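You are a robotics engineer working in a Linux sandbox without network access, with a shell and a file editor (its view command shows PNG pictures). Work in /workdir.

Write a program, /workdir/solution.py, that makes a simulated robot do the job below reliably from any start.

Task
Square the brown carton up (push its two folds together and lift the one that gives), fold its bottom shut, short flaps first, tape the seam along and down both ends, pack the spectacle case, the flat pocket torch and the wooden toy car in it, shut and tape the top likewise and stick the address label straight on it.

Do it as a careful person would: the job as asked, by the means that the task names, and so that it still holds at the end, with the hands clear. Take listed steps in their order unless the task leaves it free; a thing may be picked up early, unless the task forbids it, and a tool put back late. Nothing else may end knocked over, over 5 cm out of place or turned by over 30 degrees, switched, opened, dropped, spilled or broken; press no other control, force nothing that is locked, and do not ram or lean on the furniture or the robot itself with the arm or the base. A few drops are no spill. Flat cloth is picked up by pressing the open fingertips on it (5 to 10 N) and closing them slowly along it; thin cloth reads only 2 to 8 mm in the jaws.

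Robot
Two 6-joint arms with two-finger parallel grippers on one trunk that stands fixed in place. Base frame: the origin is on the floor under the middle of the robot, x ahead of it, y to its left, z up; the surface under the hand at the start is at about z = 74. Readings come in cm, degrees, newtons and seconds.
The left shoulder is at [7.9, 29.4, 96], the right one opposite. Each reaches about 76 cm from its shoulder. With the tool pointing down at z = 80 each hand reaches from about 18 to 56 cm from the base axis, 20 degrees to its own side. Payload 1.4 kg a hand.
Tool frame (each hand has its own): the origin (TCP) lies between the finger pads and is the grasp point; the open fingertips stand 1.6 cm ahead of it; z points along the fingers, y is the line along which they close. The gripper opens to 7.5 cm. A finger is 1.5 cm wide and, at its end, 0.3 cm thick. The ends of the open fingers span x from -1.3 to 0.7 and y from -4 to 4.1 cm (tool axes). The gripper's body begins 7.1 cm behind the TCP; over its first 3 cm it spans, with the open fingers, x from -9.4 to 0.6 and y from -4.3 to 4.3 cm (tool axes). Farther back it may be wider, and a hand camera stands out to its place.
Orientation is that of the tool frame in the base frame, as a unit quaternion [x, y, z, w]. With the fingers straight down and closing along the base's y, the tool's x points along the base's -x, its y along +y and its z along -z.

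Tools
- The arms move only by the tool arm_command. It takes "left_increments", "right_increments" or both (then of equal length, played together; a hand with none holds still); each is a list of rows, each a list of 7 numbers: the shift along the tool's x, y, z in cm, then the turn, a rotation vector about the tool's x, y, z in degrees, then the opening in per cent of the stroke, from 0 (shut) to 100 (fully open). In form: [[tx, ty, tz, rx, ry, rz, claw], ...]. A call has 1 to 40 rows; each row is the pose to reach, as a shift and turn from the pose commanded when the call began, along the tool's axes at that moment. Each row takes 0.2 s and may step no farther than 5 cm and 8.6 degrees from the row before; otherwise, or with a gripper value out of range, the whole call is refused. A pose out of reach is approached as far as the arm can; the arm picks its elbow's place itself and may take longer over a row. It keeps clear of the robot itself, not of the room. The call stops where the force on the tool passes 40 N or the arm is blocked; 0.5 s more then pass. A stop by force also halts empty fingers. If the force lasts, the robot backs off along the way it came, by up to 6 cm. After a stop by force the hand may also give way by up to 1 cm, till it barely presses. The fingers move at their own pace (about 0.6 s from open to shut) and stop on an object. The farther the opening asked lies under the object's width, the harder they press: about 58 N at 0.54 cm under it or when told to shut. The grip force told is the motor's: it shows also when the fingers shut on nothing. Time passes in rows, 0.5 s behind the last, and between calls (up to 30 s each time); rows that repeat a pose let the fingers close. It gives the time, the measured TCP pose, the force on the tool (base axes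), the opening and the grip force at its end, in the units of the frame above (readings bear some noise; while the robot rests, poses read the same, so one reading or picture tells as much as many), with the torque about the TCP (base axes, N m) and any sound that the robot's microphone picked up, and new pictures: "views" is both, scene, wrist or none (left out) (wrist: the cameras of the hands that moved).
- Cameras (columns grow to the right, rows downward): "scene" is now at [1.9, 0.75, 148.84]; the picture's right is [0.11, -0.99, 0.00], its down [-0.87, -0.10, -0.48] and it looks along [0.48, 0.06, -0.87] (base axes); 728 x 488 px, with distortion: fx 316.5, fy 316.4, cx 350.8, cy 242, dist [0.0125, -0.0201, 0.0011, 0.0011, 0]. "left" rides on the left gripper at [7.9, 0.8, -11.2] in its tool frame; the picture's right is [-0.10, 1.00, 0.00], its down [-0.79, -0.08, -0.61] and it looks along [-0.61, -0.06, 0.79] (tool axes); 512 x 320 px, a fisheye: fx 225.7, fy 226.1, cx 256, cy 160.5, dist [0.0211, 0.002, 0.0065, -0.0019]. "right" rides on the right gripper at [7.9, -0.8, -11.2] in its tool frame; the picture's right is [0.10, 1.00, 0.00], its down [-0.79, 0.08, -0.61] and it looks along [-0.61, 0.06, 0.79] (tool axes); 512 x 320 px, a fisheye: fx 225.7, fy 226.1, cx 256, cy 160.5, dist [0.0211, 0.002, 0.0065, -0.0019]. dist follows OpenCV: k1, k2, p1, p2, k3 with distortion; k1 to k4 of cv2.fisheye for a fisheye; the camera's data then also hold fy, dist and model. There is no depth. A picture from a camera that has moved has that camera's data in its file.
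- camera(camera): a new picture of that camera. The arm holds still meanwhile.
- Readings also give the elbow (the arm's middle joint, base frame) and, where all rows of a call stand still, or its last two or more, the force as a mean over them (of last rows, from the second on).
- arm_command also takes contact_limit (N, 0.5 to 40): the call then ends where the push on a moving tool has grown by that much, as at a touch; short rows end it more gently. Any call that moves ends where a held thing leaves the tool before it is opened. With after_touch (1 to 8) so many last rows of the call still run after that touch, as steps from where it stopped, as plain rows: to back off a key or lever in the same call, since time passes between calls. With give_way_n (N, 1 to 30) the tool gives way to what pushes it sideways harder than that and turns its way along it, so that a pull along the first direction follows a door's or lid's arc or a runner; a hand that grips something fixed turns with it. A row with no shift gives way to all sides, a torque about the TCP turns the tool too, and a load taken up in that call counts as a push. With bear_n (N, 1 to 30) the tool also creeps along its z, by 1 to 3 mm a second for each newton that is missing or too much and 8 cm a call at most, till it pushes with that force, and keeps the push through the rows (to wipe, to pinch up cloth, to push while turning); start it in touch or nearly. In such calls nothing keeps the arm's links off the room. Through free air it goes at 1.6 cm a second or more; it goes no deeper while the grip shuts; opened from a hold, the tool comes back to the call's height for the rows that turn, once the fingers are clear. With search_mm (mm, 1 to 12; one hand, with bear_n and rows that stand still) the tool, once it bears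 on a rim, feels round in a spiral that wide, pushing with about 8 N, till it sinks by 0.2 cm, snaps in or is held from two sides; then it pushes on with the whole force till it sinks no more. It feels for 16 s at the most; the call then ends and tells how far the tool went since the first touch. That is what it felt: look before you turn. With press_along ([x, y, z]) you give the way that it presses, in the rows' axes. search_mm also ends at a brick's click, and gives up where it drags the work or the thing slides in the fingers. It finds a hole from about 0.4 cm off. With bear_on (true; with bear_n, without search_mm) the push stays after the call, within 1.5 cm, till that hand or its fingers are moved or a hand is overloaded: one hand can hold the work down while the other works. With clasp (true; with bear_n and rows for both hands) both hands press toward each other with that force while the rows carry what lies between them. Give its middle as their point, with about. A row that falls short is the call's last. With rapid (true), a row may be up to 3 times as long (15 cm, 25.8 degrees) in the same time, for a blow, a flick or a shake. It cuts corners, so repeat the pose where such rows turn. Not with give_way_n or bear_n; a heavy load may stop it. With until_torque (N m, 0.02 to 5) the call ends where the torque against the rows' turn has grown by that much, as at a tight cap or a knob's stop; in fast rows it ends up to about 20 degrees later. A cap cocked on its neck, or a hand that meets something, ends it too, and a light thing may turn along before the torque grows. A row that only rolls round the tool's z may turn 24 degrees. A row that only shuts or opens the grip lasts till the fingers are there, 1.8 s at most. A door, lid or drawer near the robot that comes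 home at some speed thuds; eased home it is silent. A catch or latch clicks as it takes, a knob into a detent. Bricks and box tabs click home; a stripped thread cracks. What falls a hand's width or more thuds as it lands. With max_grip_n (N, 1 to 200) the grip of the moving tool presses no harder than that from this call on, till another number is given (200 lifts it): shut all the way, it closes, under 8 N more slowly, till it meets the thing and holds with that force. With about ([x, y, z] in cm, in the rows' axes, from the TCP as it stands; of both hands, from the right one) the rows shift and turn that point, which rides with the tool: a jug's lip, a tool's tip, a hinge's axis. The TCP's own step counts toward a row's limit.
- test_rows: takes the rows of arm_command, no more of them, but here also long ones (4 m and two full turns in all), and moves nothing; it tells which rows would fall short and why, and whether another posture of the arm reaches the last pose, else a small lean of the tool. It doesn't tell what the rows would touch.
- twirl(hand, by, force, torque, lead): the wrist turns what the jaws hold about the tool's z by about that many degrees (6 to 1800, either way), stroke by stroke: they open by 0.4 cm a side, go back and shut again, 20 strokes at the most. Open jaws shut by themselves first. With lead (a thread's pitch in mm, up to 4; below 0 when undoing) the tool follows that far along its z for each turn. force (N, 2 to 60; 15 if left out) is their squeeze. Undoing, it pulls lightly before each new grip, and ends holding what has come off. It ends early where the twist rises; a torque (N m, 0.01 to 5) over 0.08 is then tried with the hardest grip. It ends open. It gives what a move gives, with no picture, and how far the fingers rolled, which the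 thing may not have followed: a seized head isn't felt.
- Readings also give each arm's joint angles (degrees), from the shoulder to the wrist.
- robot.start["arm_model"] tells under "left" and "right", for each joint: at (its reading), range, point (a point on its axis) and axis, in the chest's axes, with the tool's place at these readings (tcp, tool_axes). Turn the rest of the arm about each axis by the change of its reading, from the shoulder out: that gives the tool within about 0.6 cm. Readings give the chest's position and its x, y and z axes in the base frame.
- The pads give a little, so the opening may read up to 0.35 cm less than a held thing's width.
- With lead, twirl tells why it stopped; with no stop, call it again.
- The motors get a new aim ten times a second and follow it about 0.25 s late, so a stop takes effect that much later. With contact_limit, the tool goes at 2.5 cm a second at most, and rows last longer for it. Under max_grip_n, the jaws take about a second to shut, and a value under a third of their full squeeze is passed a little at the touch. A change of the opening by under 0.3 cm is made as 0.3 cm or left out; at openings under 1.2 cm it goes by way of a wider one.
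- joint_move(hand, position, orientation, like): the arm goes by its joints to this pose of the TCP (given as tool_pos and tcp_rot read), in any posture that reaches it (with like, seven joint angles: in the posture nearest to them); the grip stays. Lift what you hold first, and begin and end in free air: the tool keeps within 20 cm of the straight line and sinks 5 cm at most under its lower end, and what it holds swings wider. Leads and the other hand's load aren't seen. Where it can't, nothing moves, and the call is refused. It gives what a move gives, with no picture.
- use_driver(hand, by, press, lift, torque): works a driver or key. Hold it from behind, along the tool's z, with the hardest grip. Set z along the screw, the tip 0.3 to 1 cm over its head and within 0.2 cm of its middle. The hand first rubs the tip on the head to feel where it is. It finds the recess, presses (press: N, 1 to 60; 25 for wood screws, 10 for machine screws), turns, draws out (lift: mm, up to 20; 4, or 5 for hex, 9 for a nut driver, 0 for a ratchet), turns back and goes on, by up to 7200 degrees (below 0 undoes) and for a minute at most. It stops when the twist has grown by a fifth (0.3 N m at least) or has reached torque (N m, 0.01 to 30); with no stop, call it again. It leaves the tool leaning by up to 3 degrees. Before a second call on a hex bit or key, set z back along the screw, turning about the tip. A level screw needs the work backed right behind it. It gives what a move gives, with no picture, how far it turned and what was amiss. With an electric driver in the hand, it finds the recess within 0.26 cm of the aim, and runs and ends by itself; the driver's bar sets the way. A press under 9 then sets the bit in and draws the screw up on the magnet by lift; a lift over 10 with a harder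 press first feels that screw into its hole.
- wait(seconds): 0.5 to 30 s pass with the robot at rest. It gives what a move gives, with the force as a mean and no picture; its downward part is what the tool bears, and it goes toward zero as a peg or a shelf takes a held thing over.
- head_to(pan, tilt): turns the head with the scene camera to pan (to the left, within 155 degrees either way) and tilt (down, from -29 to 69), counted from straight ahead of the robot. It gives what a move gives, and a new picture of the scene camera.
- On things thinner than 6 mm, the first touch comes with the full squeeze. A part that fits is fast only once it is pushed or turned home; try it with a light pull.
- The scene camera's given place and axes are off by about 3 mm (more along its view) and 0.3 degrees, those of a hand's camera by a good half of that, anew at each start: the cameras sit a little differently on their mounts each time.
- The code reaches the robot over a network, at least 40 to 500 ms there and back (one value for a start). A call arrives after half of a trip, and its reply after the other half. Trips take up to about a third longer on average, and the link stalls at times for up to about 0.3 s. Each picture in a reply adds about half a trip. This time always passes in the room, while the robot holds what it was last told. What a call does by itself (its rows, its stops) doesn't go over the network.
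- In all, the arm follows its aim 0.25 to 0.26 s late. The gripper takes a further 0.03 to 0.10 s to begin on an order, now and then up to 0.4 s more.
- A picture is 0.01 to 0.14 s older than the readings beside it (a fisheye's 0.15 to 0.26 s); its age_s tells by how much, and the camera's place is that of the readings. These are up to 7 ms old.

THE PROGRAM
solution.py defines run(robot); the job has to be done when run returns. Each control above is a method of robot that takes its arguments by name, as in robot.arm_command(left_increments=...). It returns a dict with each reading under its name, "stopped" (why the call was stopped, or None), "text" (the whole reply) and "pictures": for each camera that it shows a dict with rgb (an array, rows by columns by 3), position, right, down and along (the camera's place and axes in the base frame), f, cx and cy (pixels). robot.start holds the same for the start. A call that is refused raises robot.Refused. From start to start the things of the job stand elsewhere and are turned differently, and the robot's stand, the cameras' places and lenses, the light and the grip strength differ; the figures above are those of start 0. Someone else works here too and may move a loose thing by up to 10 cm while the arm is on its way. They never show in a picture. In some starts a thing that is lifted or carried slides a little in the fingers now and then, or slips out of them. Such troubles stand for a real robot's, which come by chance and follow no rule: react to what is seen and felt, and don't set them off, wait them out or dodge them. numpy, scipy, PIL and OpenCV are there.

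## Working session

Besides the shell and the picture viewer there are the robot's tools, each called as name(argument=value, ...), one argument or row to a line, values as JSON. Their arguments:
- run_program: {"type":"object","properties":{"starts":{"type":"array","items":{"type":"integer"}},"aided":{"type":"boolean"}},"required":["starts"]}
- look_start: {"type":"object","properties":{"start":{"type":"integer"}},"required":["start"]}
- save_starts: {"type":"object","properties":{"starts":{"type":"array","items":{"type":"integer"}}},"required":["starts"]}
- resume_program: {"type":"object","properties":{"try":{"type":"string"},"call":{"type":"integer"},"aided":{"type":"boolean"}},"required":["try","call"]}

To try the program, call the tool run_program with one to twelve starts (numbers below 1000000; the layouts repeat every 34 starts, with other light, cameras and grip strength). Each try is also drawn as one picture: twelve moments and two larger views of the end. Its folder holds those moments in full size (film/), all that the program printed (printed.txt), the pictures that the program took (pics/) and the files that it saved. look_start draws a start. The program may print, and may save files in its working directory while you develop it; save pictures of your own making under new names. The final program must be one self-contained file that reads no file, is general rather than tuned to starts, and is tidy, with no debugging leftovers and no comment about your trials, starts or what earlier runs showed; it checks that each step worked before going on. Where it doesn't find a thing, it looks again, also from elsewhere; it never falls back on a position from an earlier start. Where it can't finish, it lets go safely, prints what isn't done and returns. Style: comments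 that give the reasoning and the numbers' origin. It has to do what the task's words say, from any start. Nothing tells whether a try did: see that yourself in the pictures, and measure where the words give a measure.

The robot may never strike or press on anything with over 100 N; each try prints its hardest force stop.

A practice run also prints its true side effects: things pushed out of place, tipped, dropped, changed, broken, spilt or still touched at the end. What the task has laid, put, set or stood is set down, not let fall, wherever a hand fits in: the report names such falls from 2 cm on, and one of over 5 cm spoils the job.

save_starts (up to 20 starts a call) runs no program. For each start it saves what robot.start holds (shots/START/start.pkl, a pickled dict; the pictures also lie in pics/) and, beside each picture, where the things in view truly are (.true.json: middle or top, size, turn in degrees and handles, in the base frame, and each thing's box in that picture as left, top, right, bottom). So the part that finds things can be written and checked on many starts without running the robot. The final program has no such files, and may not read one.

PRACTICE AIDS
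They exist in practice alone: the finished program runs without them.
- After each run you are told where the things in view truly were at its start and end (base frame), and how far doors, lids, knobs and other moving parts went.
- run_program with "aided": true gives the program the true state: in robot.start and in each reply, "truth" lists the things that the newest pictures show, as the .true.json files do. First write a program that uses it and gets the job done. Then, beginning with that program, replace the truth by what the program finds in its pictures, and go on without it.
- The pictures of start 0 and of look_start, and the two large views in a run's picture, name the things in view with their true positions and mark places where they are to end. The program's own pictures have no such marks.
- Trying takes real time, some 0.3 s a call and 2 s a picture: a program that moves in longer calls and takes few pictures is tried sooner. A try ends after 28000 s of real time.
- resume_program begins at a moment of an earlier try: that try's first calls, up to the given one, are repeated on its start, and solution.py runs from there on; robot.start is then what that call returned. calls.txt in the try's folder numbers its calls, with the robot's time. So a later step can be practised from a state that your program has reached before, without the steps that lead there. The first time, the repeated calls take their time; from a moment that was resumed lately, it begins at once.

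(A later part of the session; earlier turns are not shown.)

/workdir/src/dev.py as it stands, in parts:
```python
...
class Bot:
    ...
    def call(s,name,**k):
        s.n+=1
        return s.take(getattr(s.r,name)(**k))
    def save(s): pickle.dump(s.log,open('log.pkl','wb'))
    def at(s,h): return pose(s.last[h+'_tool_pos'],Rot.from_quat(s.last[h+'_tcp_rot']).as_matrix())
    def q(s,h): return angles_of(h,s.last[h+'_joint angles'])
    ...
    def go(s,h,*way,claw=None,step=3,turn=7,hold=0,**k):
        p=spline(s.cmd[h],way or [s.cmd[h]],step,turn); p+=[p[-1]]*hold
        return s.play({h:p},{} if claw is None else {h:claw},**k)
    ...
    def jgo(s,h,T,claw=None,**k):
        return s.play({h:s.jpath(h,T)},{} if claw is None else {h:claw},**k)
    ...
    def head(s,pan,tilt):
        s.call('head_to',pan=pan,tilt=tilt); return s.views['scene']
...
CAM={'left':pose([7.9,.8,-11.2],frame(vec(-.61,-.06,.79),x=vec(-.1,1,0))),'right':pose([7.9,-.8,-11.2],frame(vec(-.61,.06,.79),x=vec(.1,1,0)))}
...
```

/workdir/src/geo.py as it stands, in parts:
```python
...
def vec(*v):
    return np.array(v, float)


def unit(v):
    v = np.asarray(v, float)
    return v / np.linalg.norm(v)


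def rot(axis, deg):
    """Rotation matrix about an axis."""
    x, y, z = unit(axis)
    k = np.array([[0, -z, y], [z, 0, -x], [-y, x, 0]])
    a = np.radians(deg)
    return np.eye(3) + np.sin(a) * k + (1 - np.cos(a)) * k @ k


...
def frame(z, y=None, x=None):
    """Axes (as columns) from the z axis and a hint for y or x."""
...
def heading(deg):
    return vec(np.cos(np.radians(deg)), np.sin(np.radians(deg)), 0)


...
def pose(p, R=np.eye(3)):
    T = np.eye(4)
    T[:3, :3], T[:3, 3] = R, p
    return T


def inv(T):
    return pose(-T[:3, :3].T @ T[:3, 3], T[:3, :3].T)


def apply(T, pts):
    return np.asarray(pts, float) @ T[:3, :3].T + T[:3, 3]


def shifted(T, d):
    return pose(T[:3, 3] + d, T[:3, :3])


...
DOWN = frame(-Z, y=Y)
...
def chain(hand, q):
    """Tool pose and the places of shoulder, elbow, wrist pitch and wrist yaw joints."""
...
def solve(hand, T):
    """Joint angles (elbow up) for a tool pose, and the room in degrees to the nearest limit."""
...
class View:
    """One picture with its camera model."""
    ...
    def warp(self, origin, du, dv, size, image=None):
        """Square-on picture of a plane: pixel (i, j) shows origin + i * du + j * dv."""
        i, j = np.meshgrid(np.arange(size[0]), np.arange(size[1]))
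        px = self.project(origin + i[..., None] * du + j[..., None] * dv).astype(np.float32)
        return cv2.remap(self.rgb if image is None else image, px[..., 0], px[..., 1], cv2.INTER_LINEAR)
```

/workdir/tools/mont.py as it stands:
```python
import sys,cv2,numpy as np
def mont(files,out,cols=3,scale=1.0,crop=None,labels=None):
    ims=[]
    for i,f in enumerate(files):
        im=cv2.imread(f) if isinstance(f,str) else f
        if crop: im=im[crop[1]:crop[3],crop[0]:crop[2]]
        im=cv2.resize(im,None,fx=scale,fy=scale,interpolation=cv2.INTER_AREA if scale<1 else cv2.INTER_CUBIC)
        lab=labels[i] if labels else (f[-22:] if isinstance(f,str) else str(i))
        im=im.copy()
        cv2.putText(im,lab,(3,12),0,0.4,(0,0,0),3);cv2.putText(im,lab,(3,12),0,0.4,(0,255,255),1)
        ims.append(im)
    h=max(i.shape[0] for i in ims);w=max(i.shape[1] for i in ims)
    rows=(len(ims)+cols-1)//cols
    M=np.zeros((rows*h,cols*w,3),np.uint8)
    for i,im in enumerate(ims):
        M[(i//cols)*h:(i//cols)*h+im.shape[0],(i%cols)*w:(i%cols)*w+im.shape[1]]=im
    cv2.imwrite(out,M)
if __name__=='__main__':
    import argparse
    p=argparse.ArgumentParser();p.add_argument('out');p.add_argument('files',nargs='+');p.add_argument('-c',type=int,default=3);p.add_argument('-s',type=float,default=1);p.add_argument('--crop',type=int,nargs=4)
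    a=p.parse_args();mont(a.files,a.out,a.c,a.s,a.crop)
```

run_program(
  starts=[33],
  aided=true,
)

```text
start 33: the program ran to its end; ended at 58 s after 19 calls; force stops 0; side effects: none; picture: runs/005_start33/film.png
truly, at the start (base frame, cm): brown carton middle [33.8, -20.0, 74.2], turned -84.0 degrees; spectacle case middle [32.7, 26.8, 75.7], turned -47.0 degrees; brown carton inside top [29.3, -20.4, 82.3], turned -84.0 degrees; flat pocket torch middle [35.4, 6.6, 75.5], turned -49.0 degrees; wooden toy car middle [46.5, 1.2, 75.9], turned 109.0 degrees; address label middle [58.1, 9.4, 81.5], turned -88.0 degrees; brown carton left wall middle [33.5, -17.0, 74.8], turned to 2.0 degrees (shut 90.0, open 0.0); brown carton left bottom flap middle [24.8, -17.8, 74.8], turned to 0.0 degrees (shut 90.0, open 0.0); brown carton left top flap middle [42.1, -16.1, 74.8], turned to 0.0 degrees (shut 90.0, open 0.0); brown carton front bottom flap middle [24.7, -20.9, 74.2], turned to 0.0 degrees (shut 90.0, open 0.0); brown carton front top flap middle [42.8, -19.0, 74.2], turned to 0.0 degrees (shut 90.0, open 0.0); brown carton back wall middle [35.4, -35.9, 75.1], turned to 178.0 degrees (shut 90.0, open 0.0); brown carton back bottom flap middle [26.3, -36.8, 75.1], turned to 0.0 degrees (shut 90.0, open 0.0); brown carton back top flap middle [44.4, -35.0, 75.1], turned to 0.0 degrees (shut 90.0, open 0.0); carton leaflet middle [71.1, -20.7, 87.3], turned -95.0 degrees; blue tape gun middle [44.4, -55.4, 76.9], turned -8.0 degrees
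truly, at the end (base frame, cm): brown carton middle [33.8, -20.0, 74.2], turned -84.0 degrees; spectacle case middle [32.7, 26.8, 75.7], turned -47.0 degrees; brown carton inside top [29.3, -20.4, 82.3], turned -84.0 degrees; flat pocket torch middle [35.4, 6.6, 75.5], turned -49.0 degrees; wooden toy car middle [46.5, 1.2, 75.9], turned 109.0 degrees; address label middle [58.1, 9.4, 81.5], turned -88.0 degrees; brown carton back wall middle [35.4, -35.9, 75.1], turned to 178.0 degrees (shut 90.0, open 0.0); brown carton back top flap middle [44.4, -35.0, 75.1], turned to 0.0 degrees (shut 90.0, open 0.0); brown carton back bottom flap middle [26.3, -36.8, 75.1], turned to 0.0 degrees (shut 90.0, open 0.0); blue tape gun middle [44.4, -55.5, 76.9], turned -9.0 degrees; brown carton front top flap middle [42.8, -19.0, 74.2], turned to 0.0 degrees (shut 90.0, open 0.0); brown carton front bottom flap middle [24.7, -20.9, 74.2], turned to 0.0 degrees (shut 90.0, open 0.0); brown carton left wall middle [33.5, -17.0, 74.8], turned to 2.0 degrees (shut 90.0, open 0.0); brown carton left top flap middle [42.1, -16.1, 74.8], turned to 0.0 degrees (shut 90.0, open 0.0); brown carton left bottom flap middle [24.8, -17.8, 74.8], turned to 0.0 degrees (shut 90.0, open 0.0); carton leaflet middle [71.1, -20.7, 87.3], turned -95.0 degrees
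truly, parts that move: brown carton left wall turns from 90 (shut) to 0 (open) degrees: 2 at the start, 2 to 2 on the way, 2 at the end; brown carton left bottom flap turns from 90 (shut) to 0 (open) degrees: 0 at the start, 0 to 0 on the way, 0 at the end; brown carton left top flap turns from 90 (shut) to 0 (open) degrees: 0 at the start, 0 to 0 on the way, 0 at the end; brown carton front bottom flap turns from 90 (shut) to 0 (open) degrees: 0 at the start, 0 to 0 on the way, 0 at the end; brown carton front top flap turns from 90 (shut) to 0 (open) degrees: 0 at the start, 0 to 0 on the way, 0 at the end; brown carton back wall turns from 90 (shut) to 0 (open) degrees: 178 at the start, 178 to 178 on the way, 178 at the end; brown carton back bottom flap turns from 90 (shut) to 0 (open) degrees: 0 at the start, 0 to 0 on the way, 0 at the end; brown carton back top flap turns from 90 (shut) to 0 (open) degrees: 0 at the start, 0 to 0 on the way, 0 at the end
8 99.64] err [0.02 0.08 0.01] [-0.1  0.5 -0.4] F [1.5 1.6 1.5] w 7.52 0.1  
{'name': 'blue tape gun', 'centre': [44.4, -55.4, 76.9], 'size': [30.7, 12.5, 5.8], 'yaw': -8.0, 'tilt': 0, 'foot_top_z': [74.0, 79.8], 'handles': [[34.9, -55.8, 76.9]]}
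22.76961516271271 [ 42.07 -55.89  90.28]
#3 t6 r at [ 36.56 -44.05  99.06] err [-0.    0.2  -0.24] [ 0.1  0.5 -0.4] F [ 2.1 -1.2  0.7] w 7.52 0.0  
#4 t9 r at [ 41.98 -55.8   90.35] err [-0.09  0.09  0.07] [ 0.3 -0.4 -0.4] F [ 0.1 -0.5  0.6] w 7.52 0.0  
26.658034033968256 [ 51.31 -57.08  82.33]
#5 t13 r at [ 36.52 -44.42  99.26] err [-0.04 -0.17 -0.04] [-0.5  0.4 -0. ] F [ 2.2 -1.  -0.2] w 7.52 0.0  
#6 t16 r at [ 51.26 -57.01  82.37] err [-0.05  0.07  0.04] [ 0.2 -0.  -0.2] F [-3.5  1.5  0.5] w 7.52 0.0  
22.77153441165862 [ 37.01 -54.9   83.26]
#7 t20 r at [ 36.65 -44.31  99.23] err [ 0.09 -0.06 -0.07] [-0.6  0.3  0.2] F [ 3.1 -1.3  0. ] w 7.52 0.0  
#8 t22 r at [ 37.05 -54.91  83.18] err [ 0.04 -0.01 -0.08] [ 0.2 -0.2 -0.2] F [-2.6  0.4 -0.1] w 7.52 0.1  
15.270635143626983 [ 52.43 -51.02  82.24]
#9 t25 r at [ 36.39 -44.39  99.26] err [-0.17 -0.14 -0.04] [-0.2  0.5  0.2] F [ 1.1 -0.6  2.1] w 7.52 0.1  
#10 t28 r at [ 52.36 -51.15  82.32] err [-0.07 -0.13  0.08] [ 0.1 -0.1  0.3] F [ 0.3  1.8 -0.6] w 7.52 0.0  
2.8410528329124674 [ 50.87 -61.82  82.23]
#11 t31 r at [ 36.63 -44.26  99.2 ] err [ 0.07 -0.01 -0.1 ] [-0.4 -0.1 -0.5] F [ 1.7 -0.2  0.6] w 7.52 0.0  
#12 t35 r at [ 50.98 -61.82  82.36] err [ 0.11 -0.    0.13] [-0.4 -0.1 -0.5] F [-4.4  3.2  0.3] w 7.52 0.0  
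14.96733254072275 [ 44.83 -60.96  82.23]
#13 t38 r at [ 36.6  -44.26  99.14] err [ 0.04 -0.01 -0.16] [0.4 0.3 0.1] F [ 0.6 -1.2  0.4] w 7.52 0.1  
#14 t42 r at [ 44.83 -61.01  82.34] err [ 0.   -0.05  0.11] [-0.2  0.2 -0.4] F [-2.4  2.9  0. ] w 7.52 0.0  
-15.640465472425156 [ 58.02 -57.86  83.65]
14.910865322498012 [ 55.52 -50.98  79.37]
#15 t45 r at [ 36.47 -44.26  99.31] err [-0.09 -0.01  0.01] [0.4 0.3 0.1] F [ 2.3 -1.2  0.5] w 7.52 0.0  
#16 t48 r at [ 55.57 -50.84  79.5 ] err [0.05 0.14 0.13] [ 0.5 -0.1  0.6] F [ 0.5 -0.1 -0.1] w 7.52 0.0  
-17.685818537971834 [ 53.64 -62.74  79.26]
25.754280570748023 [ 47.44 -61.71  80.36]
#17 t52 r at [ 36.5  -44.31  99.26] err [-0.06 -0.06 -0.04] [-0.3  0.1 -0.3] F [ 0.4 -0.3 -0.1] w 7.52 0.0  
#18 t55 r at [ 46.95 -60.54  81.5 ] err [-0.49  1.17  1.14] [ 3.2  0.3 -1.4] F [-5.   2.2 19.3] w 7.52 0.1  
#19 t57 r at [ 36.66 -44.33  99.05] err [ 0.1  -0.08 -0.25] [ 0.2 -0.1  0.1] F [ 2.9 -1.8  0.7] w 7.52 0.1
```

```bash
cd /workdir; P=runs/005_start33/pics; ls $P | grep png; python3 tools/mont.py view/m.png $(ls $P/*_right.png | tail -n +2) -c 3 -s 1.25
```

```text
000_left.png
000_right.png
000_scene.png
002_scene.png
004_right.png
007_right.png
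010_right.png
013_right.png
016_right.png
019_right.png
022_right.png
025_right.png
```

View /workdir/view/m.png

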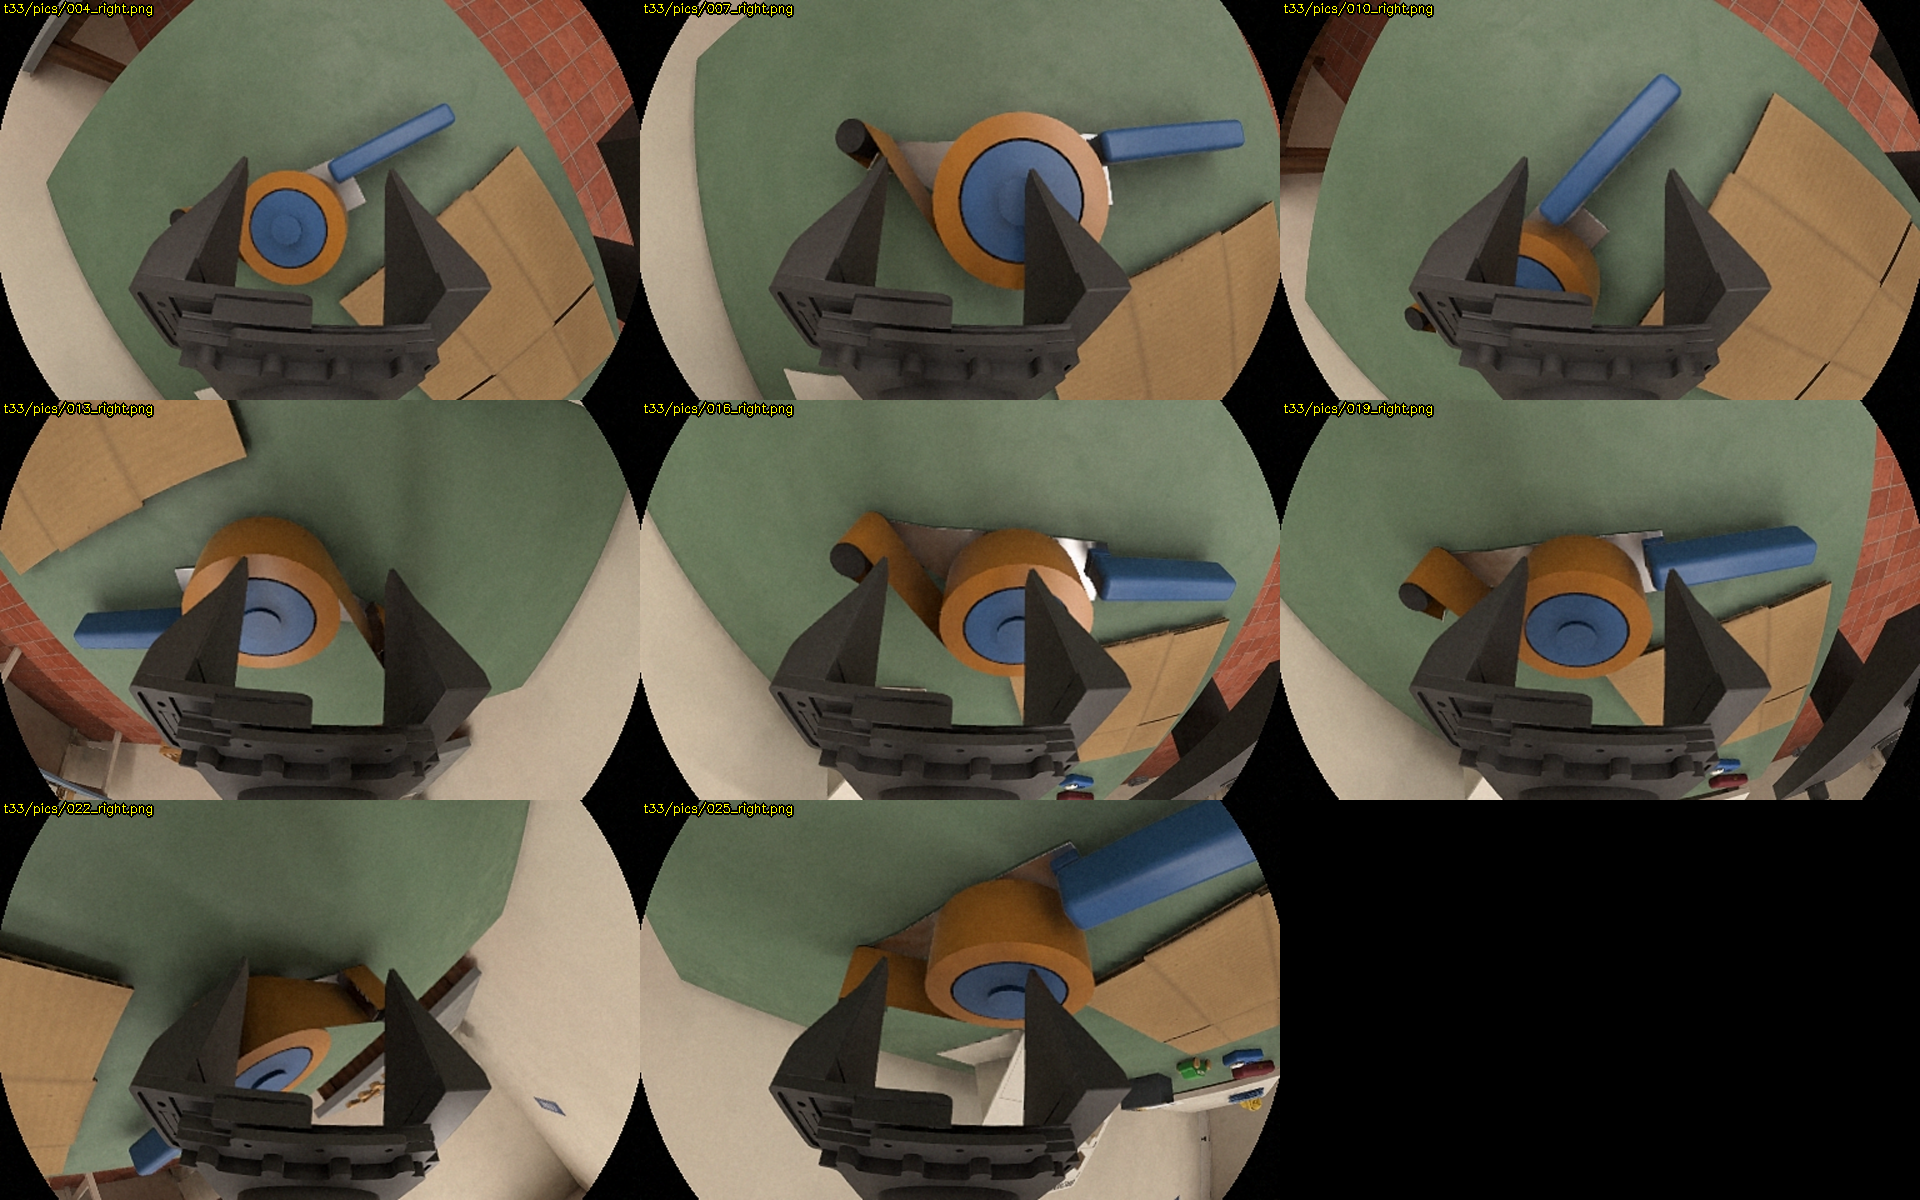

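```bash
cd /workdir; cat >> src/dev.py <<'E'
def look_at(h,target,eye,up=22,pref=None):
    best=None
    for r in range(0,360,10):
        z=unit(target-eye); C=pose(eye,frame(z,x=np.cross(z,vec(.01,.02,1)))@rot(Z,r)@rot(X,-up))
        T=C@inv(CAM[h]); q,m=solve(h,T)
        sc=min(m,15)-abs(q[5])*.02-max(0,80-T[2,3])*5
        if pref is not None: sc+=pref(T)
        if best is None or sc>best[0]: best=(sc,T,m)
    return best[1],best[2]
E
cat > src/e3.py <<'E'
def run(robot):
    b=Bot(robot)
    b.jgo('left',chain('left',vec(45,0,10,70,0,0))[0])
    b.head(-35,55)
    g=b.truth['blue tape gun']; c=vec(*g['centre']); u=heading(g['yaw']); v=np.cross(Z,u); hd=vec(*g['handles'][0])
    b.jgo('right',chain('right',vec(-25,10,0,65,0,0))[0])
    for tg,eye in[(c+13*u-3*v,c+11*u-3*v+vec(0,0,17)),(c+2*u,c+vec(0,0,30)),(c-8*u,c-8*u+vec(0,0,20))]:
        T,m=look_at('right',tg,eye,pref=lambda T:-abs(T[2,2]+1)*30); print(m,T[:3,3])
        if m>1: b.jgo('right',T,claw=100,views='wrist')
    R=frame(-Z,y=v)
    G=pose(hd+2*u-0.7*Z,R)
    b.jgo('right',shifted(G,12*Z),views='wrist')
    b.go('right',G,step=2,views='wrist')
    b.go('right',claw=0,hold=4,views='wrist')
    b.go('right',shifted(G,15*Z),step=1.5,views='both'); print(b.truth['blue tape gun'])
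    b.call('wait',seconds=2); print(b.last['text'])
    # tool forward, gun across
    T=pose([50,-15,105],frame(X,x=Z*-1)@rot(Z,0))
    b.head(0,45)
    for r in (90,):
        T=pose([48,-15,100],rot(X,-r)@frame(X,x=-Z)); print(solve('right',T))
    b.go('right',pose([42,-30,96],rot(Z,70)@DOWN),step=2,turn=5,views='scene'); g=b.truth['blue tape gun']; print(g)
    M=b.at('right'); A=M@inv(G); nose=apply(A,c+14*u-3.5*v); print(nose)
    for eye in [nose+vec(0,16,0),nose+vec(-10,12,0),nose+vec(-15,0,0),nose+vec(-8,8,10),nose+vec(0,3,15),nose+vec(10,12,2)]:
        T,m=look_at('left',nose,eye,up=30,pref=lambda T:min(9,np.linalg.norm(T[:3,3]-nose))*5+T[1,3]*.3); print(m,T[:3,3])
        if m>1:
            b.jgo('left',chain('left',vec(0,0,10,50,0,0))[0],claw=0)
            b.jgo('left',T,claw=0,views='wrist')
    b.save()
E
cat src/geo.py src/dev.py src/e3.py > solution.py
```

```text
(no output)
```

run_program(
  starts=[33],
  aided=true,
)

```text
start 33: the program ran to its end; ended at 59 s after 21 calls; force stops 0; side effects: lost gun is still touched; picture: runs/006_start33/film.png
truly, at the start (base frame, cm): brown carton middle [33.8, -20.0, 74.2], turned -84.0 degrees; spectacle case middle [32.7, 26.8, 75.7], turned -47.0 degrees; brown carton inside top [29.3, -20.4, 82.3], turned -84.0 degrees; flat pocket torch middle [35.4, 6.6, 75.5], turned -49.0 degrees; wooden toy car middle [46.5, 1.2, 75.9], turned 109.0 degrees; address label middle [58.1, 9.4, 81.5], turned -88.0 degrees; brown carton left wall middle [33.5, -17.0, 74.8], turned to 2.0 degrees (shut 90.0, open 0.0); brown carton left bottom flap middle [24.8, -17.8, 74.8], turned to 0.0 degrees (shut 90.0, open 0.0); brown carton left top flap middle [42.1, -16.1, 74.8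], turned to 0.0 degrees (shut 90.0, open 0.0); brown carton front bottom flap middle [24.7, -20.9, 74.2], turned to 0.0 degrees (shut 90.0, open 0.0); brown carton front top flap middle [42.8, -19.0, 74.2], turned to 0.0 degrees (shut 90.0, open 0.0); brown carton back wall middle [35.4, -35.9, 75.1], turned to 178.0 degrees (shut 90.0, open 0.0); brown carton back bottom flap middle [26.3, -36.8, 75.1], turned to 0.0 degrees (shut 90.0, open 0.0); brown carton back top flap middle [44.4, -35.0, 75.1], turned to 0.0 degrees (shut 90.0, open 0.0); carton leaflet middle [71.1, -20.7, 87.3], turned -95.0 degrees; blue tape gun middle [44.4, -55.4, 76.9], turned -8.0 degrees
truly, at the end (base frame, cm): brown carton middle [33.8, -20.0, 74.2], turned -84.0 degrees; spectacle case middle [32.7, 26.8, 75.7], turned -47.0 degrees; brown carton inside top [29.3, -20.4, 82.3], turned -84.0 degrees; flat pocket torch middle [35.4, 6.6, 75.5], turned -49.0 degrees; wooden toy car middle [46.5, 1.2, 75.9], turned 109.0 degrees; address label middle [58.1, 9.4, 81.5], turned -88.0 degrees; blue tape gun middle [43.2, -22.5, 96.5], turned 68.0 degrees; brown carton back top flap middle [44.4, -35.0, 75.1], turned to 0.0 degrees (shut 90.0, open 0.0); brown carton back wall middle [35.4, -35.9, 75.1], turned to 178.0 degrees (shut 90.0, open 0.0); brown carton front top flap middle [42.8, -19.0, 74.2], turned to 0.0 degrees (shut 90.0, open 0.0); label feeder middle [60.7, 9.5, 77.7], turned -88.0 degrees; brown carton left top flap middle [42.1, -16.1, 74.8], turned to 0.0 degrees (shut 90.0, open 0.0); brown carton left wall middle [33.5, -17.0, 74.8], turned to 2.0 degrees (shut 90.0, open 0.0); brown carton back bottom flap middle [26.3, -36.8, 75.1], turned to 0.0 degrees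 (shut 90.0, open 0.0); carton leaflet middle [71.1, -20.7, 87.3], turned -95.0 degrees; brown carton front bottom flap middle [24.7, -20.9, 74.2], turned to 0.0 degrees (shut 90.0, open 0.0)
truly, parts that move: brown carton left wall turns from 90 (shut) to 0 (open) degrees: 2 at the start, 2 to 2 on the way, 2 at the end; brown carton left bottom flap turns from 90 (shut) to 0 (open) degrees: 0 at the start, 0 to 0 on the way, 0 at the end; brown carton left top flap turns from 90 (shut) to 0 (open) degrees: 0 at the start, 0 to 0 on the way, 0 at the end; brown carton front bottom flap turns from 90 (shut) to 0 (open) degrees: 0 at the start, 0 to 0 on the way, 0 at the end; brown carton front top flap turns from 90 (shut) to 0 (open) degrees: 0 at the start, 0 to 0 on the way, 0 at the end; brown carton back wall turns from 90 (shut) to 0 (open) degrees: 178 at the start, 178 to 178 on the way, 178 at the end; brown carton back bottom flap turns from 90 (shut) to 0 (open) degrees: 0 at the start, 0 to 0 on the way, 0 at the end; brown carton back top flap turns from 90 (shut) to 0 (open) degrees: 0 at the start, 0 to 0 on the way, 0 at the end
.1] w 2.16 57.3  
{'name': 'blue tape gun', 'centre': [44.5, -55.2, 91.0], 'size': [30.7, 12.5, 5.8], 'yaw': -10.0, 'tilt': 2, 'foot_top_z': [87.6, 94.4], 'handles': [[35.0, -55.3, 91.3]]}
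t: 26.2
left_tool_pos: [25.12, 49.11, 99.6]
left_tcp_rot: [-0.38, 0.921, 0.034, 0.076]
left_ft_force: [1.0, 0.1, -0.1]
left_mean force: [0.35, 0.44, 0.1]
left_wrist_torque: [0.05, 0.02, -0.01]
left_grip_width: 7.52
left_finger_force: 0.1
left_joint angles: [-44.8, 0.4, 0.0, 99.7, 70.3, 90.3, -0.1]
left_elbow: [7.62, 31.49, 122.42]
right_tool_pos: [36.53, -56.08, 90.76]
right_tcp_rot: [0.071, 0.997, 0.003, -0.01]
right_ft_force: [0.1, -0.1, -4.1]
right_mean force: [0.27, -0.14, -4.83]
right_wrist_torque: [0.0, 0.37, -0.02]
right_grip_width: 2.16
right_finger_force: 57.2
right_joint angles: [-37.3, 40.7, 0.0, 66.0, 74.4, 90.4, -29.1]
right_elbow: [21.29, -41.6, 115.98]
chest position: [0.01, -0.02, 96.01]
chest axes: [[1.0, 0.0, -0.0001], [0.0, 1.0, 0.0001], [0.0001, -0.0001, 1.0]]
head pan, tilt: [-35.0, 55.0]
(array([ 37.4 ,  18.87,  51.18, -70.05, -37.4 , -90.  ]), np.float64(17.9536397454539))
#13 t32 r at [ 41.93 -30.13  95.92] err [-0.07 -0.13 -0.08] [-0.7  0.4 -0.4] F [-2.7  0.5 -5.2] w 2.16 57.3  
{'name': 'blue tape gun', 'centre': [43.1, -22.5, 96.6], 'size': [30.7, 12.5, 5.8], 'yaw': 68.0, 'tilt': 2, 'foot_top_z': [93.1, 100.0], 'handles': [[41.2, -31.8, 96.9]]}
[ 51.03 -10.73  96.33]
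21.460570291202018 [ 52.17  -6.9  102.58]
#14 t35 l at [ 41.5   30.13 100.87] err [ 0.13  0.13 -0.17] [-0.1  0.2  0.4] F [-1.1 -0.7 -1. ] w 0.0 43.9  
#15 t38 l at [ 52.28  -6.95 102.52] err [ 0.11 -0.05 -0.06] [0.1 0.1 0.4] F [-4.1  0.9 -0.4] w 0.0 43.9  
56.65879252132527 [ 50.57  -6.63 102.26]
#16 t42 l at [ 41.52  30.01 101.02] err [ 0.15  0.01 -0.02] [-0.1 -0.3 -0.3] F [ 2.2 -0.2  0.6] w 0.0 43.4  
#17 t45 l at [ 50.65  -6.61 102.4 ] err [0.08 0.02 0.14] [0.2 0.2 0.2] F [-0.1  0.8  0.8] w 0.0 44.3  
36.75651728942191 [48.21 -5.18 99.42]
#18 t48 l at [ 41.59  29.81 100.96] err [ 0.22 -0.19 -0.08] [-0.3 -0.3  0.2] F [ 2.6 -0.2  0.7] w 0.0 44.4  
#19 t52 l at [48.1  -5.25 99.49] err [-0.11 -0.07  0.07] [ 0.5  0.1 -0.2] F [ 0.1 -0.5  0.6] w 0.0 43.9  
21.321640099836685 [54.36 -5.18 98.98]
#20 t55 l at [ 41.58  29.98 100.94] err [ 0.21 -0.02 -0.1 ] [ 0.3 -0.3  0.2] F [ 2.7 -0.2  1.8] w 0.0 44.1  
#21 t58 l at [54.3  -5.15 99.04] err [-0.06  0.03  0.06] [ 0.4 -0.4  0.1] F [-4.5  1.5 -0.8] w 0.0 43.9  
-9.290616448558247 [ 44.7  -10.44  99.46]
-48.71447446823959 [48.54 -4.38 98.89]
```

```bash
cd /workdir; P=runs/006_start33/pics; ls $P | grep png | tr '\n' ' '; python3 tools/mont.py view/m.png $(ls $P/*_right.png | tail -n +2 | head -5) $(ls $P/*_left.png | tail -n +2) -c 3 -s 1.25
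```

```text
000_left.png 000_right.png 000_scene.png 002_scene.png 004_right.png 006_right.png 007_right.png 008_right.png 010_right.png 011_right.png 012_right.png 012_scene.png 014_scene.png 015_scene.png 017_left.png 020_left.png 023_left.png 026_left.png 
```

View /workdir/view/m.png

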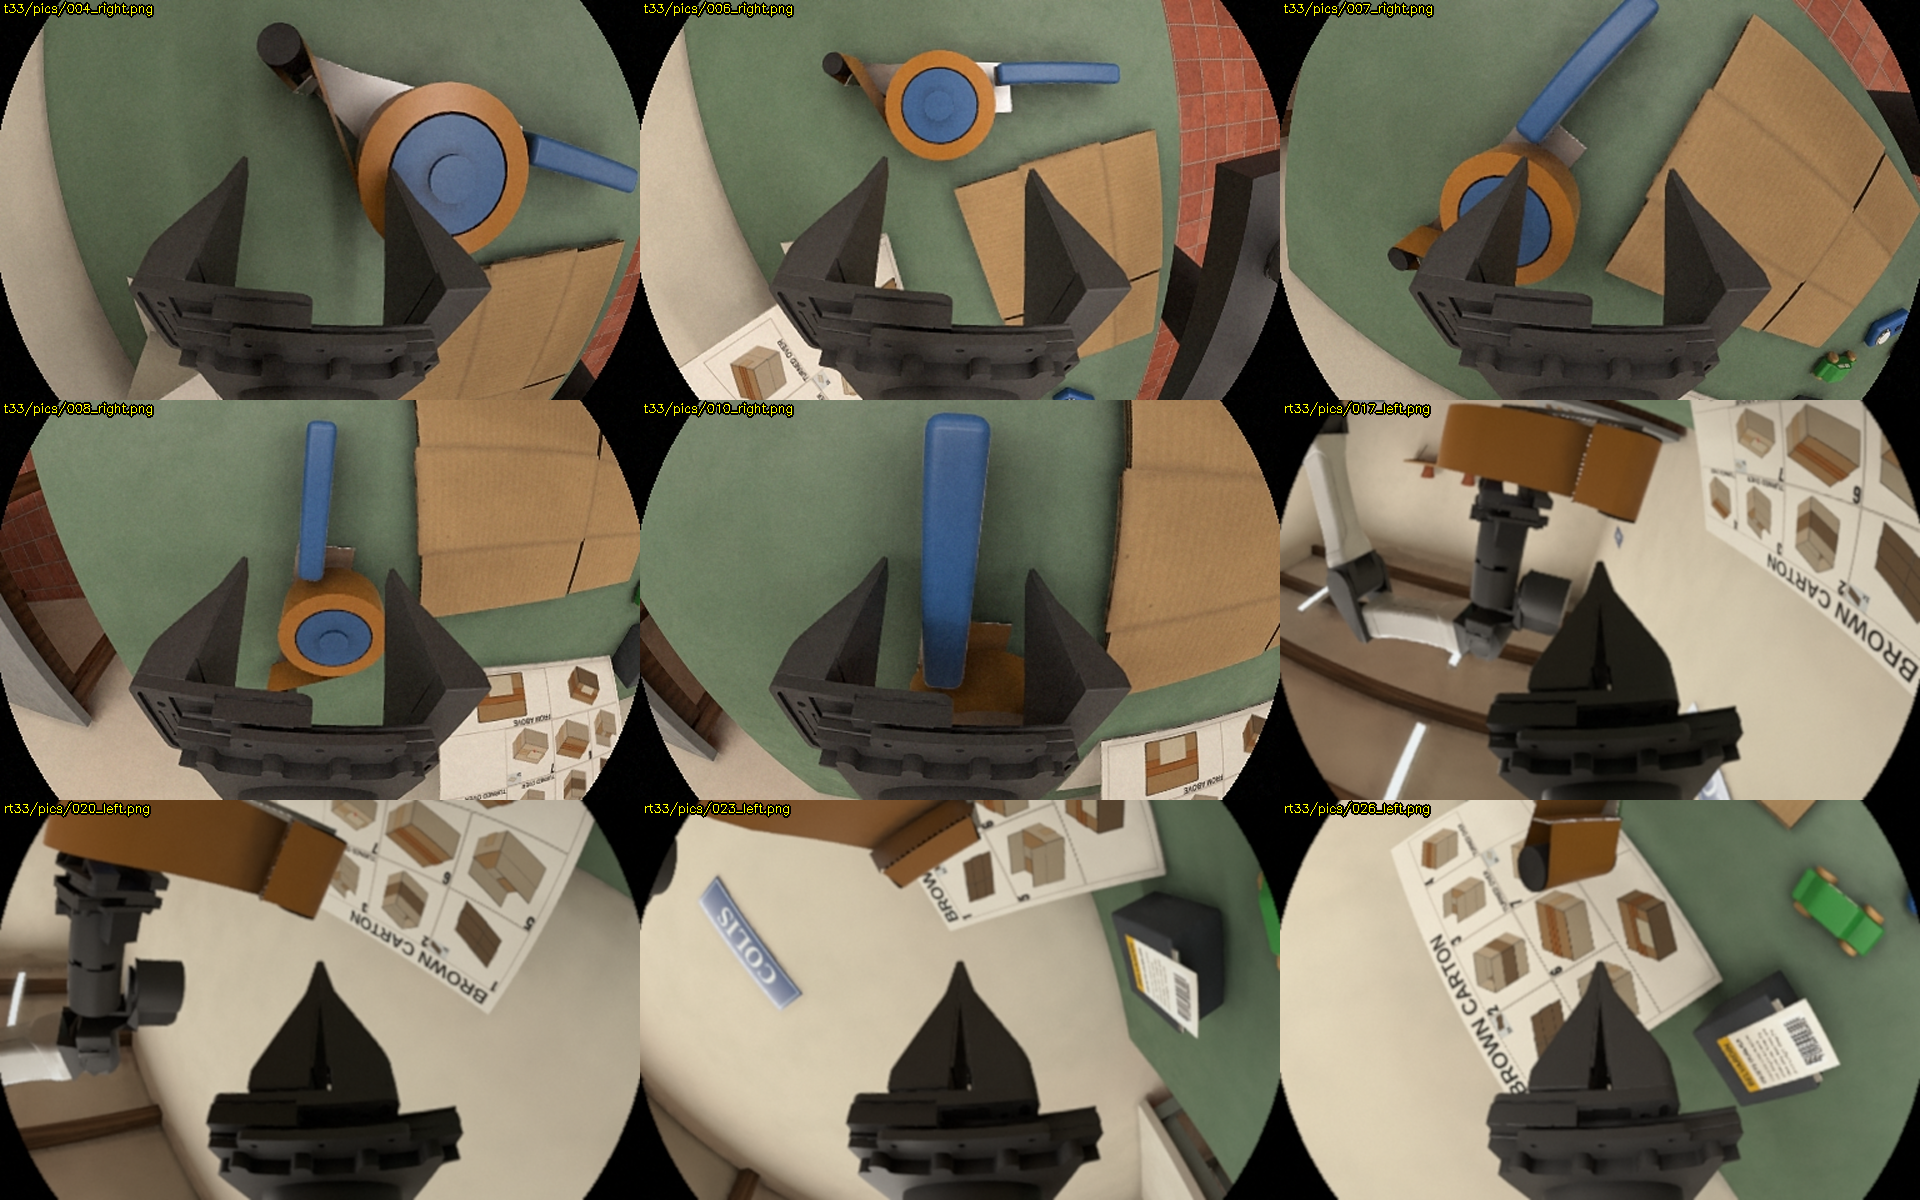

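```bash
cd /workdir; cat > tools/common.py <<'E'
import sys,json,glob,pickle
sys.path.insert(0,'/workdir/tools')
exec(open('/workdir/src/geo.py').read())
from mont import mont
np.set_printoptions(precision=2,suppress=True,linewidth=170)
def load(f):
    d=json.load(open(f[:-4]+'.json')); d['rgb']=cv2.imread(f)[...,::-1]; return View(d)
def grid(im,o,ppc,every=2):
    im=im.copy()
    for k in range(-60,60,every):
        x=int(round((k-o[0])*ppc)); y=int(round((o[1]-k)*ppc))
        if 0<=x<im.shape[1]: cv2.line(im,(x,0),(x,8),(255,255,0),1); cv2.putText(im,str(k),(x-6,20),0,.35,(255,255,0),1)
        if 0<=y<im.shape[0]: cv2.line(im,(0,y),(8,y),(255,255,0),1); cv2.putText(im,str(k),(10,y+4),0,.35,(255,255,0),1)
    for i in range(-60,60,every):
        for j in range(-60,60,every):
            cv2.circle(im,(int(round((i-o[0])*ppc)),int(round((o[1]-j)*ppc))),1,(255,255,0),-1)
    return im
E
cat > /tmp/t.py <<'E'
from common import *
c=vec(44.4,-55.4,79.6);u=heading(-8);v=np.cross(Z,u)
ims=[]
for f in ['runs/006_start33/pics/004_right.png','runs/006_start33/pics/006_right.png','runs/005_start33/pics/007_right.png']:
    V=load(f); ppc=36
    print((V.T[:3,3]-c)@np.array([u,v,Z]).T)
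    ims.append(grid(V.warp(c-17*u+8*v,u/ppc,-v/ppc,(35*ppc,15*ppc)),(-17,8),ppc,1)[...,::-1])
mont(ims,'view/m.png',1)
E
PYTHONPATH=tools python3 /tmp/t.py
```

```text
Traceback (most recent call last):
  File "/tmp/t.py", line 1, in <module>
    from common import *
  File "/workdir/tools/common.py", line 3, in <module>
    exec(open('/workdir/src/geo.py').read())
    ~~~~^^^^^^^^^^^^^^^^^^^^^^^^^^^^^^^^^^^^
  File "<string>", line 2, in <module>
ModuleNotFoundError: No module named 'cv2'
```

View /workdir/view/m.png

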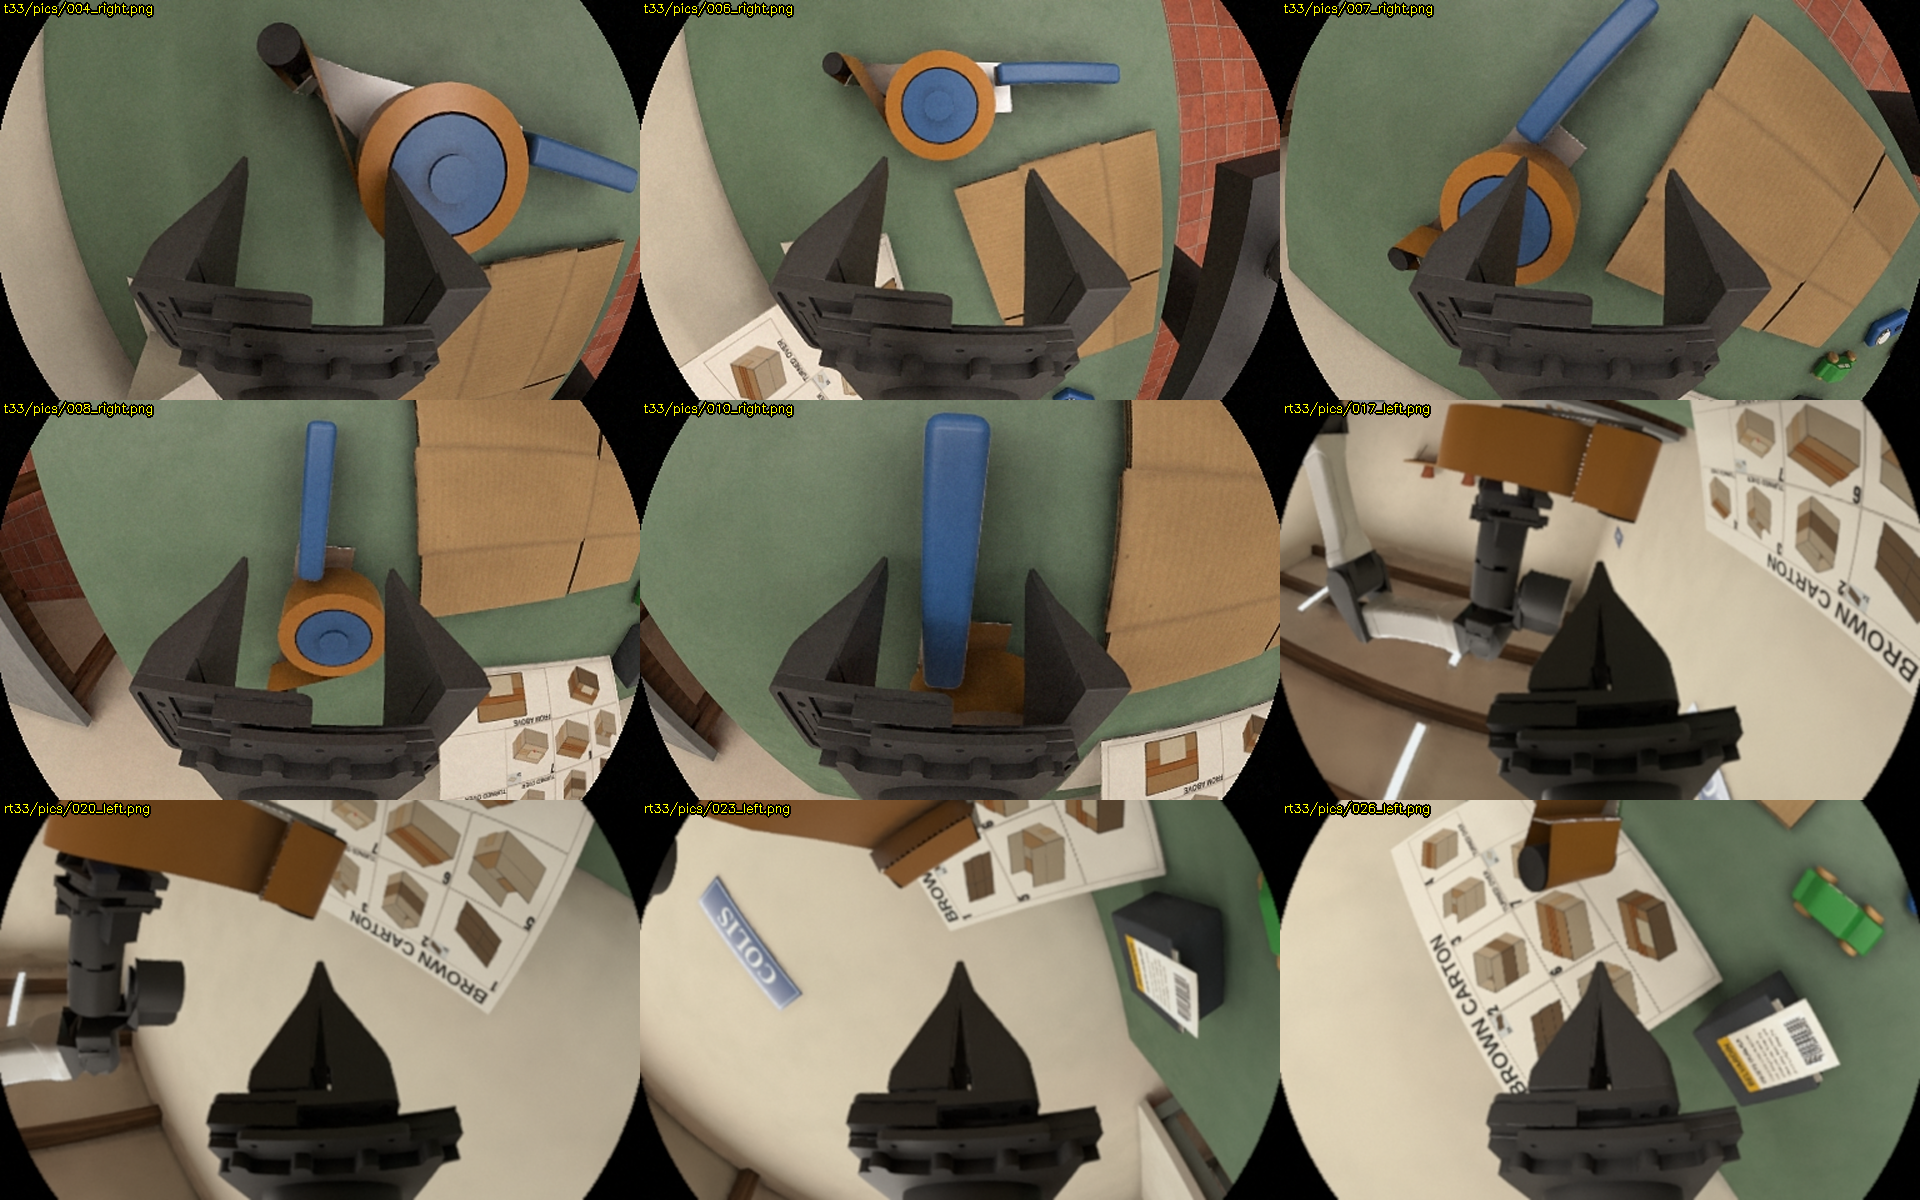

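```bash
cd /workdir; cat > py <<'E'
#!/bin/bash
cd /workdir; PYTHONPATH=/workdir/tools:$PYTHONPATH exec python3 "$@"
E
chmod +x py; ./py /tmp/t.py
```

```text
[10.65 -3.08 14.92]
[ 0.25 -0.09 27.18]
[ 5.02 -0.49 16.37]
```

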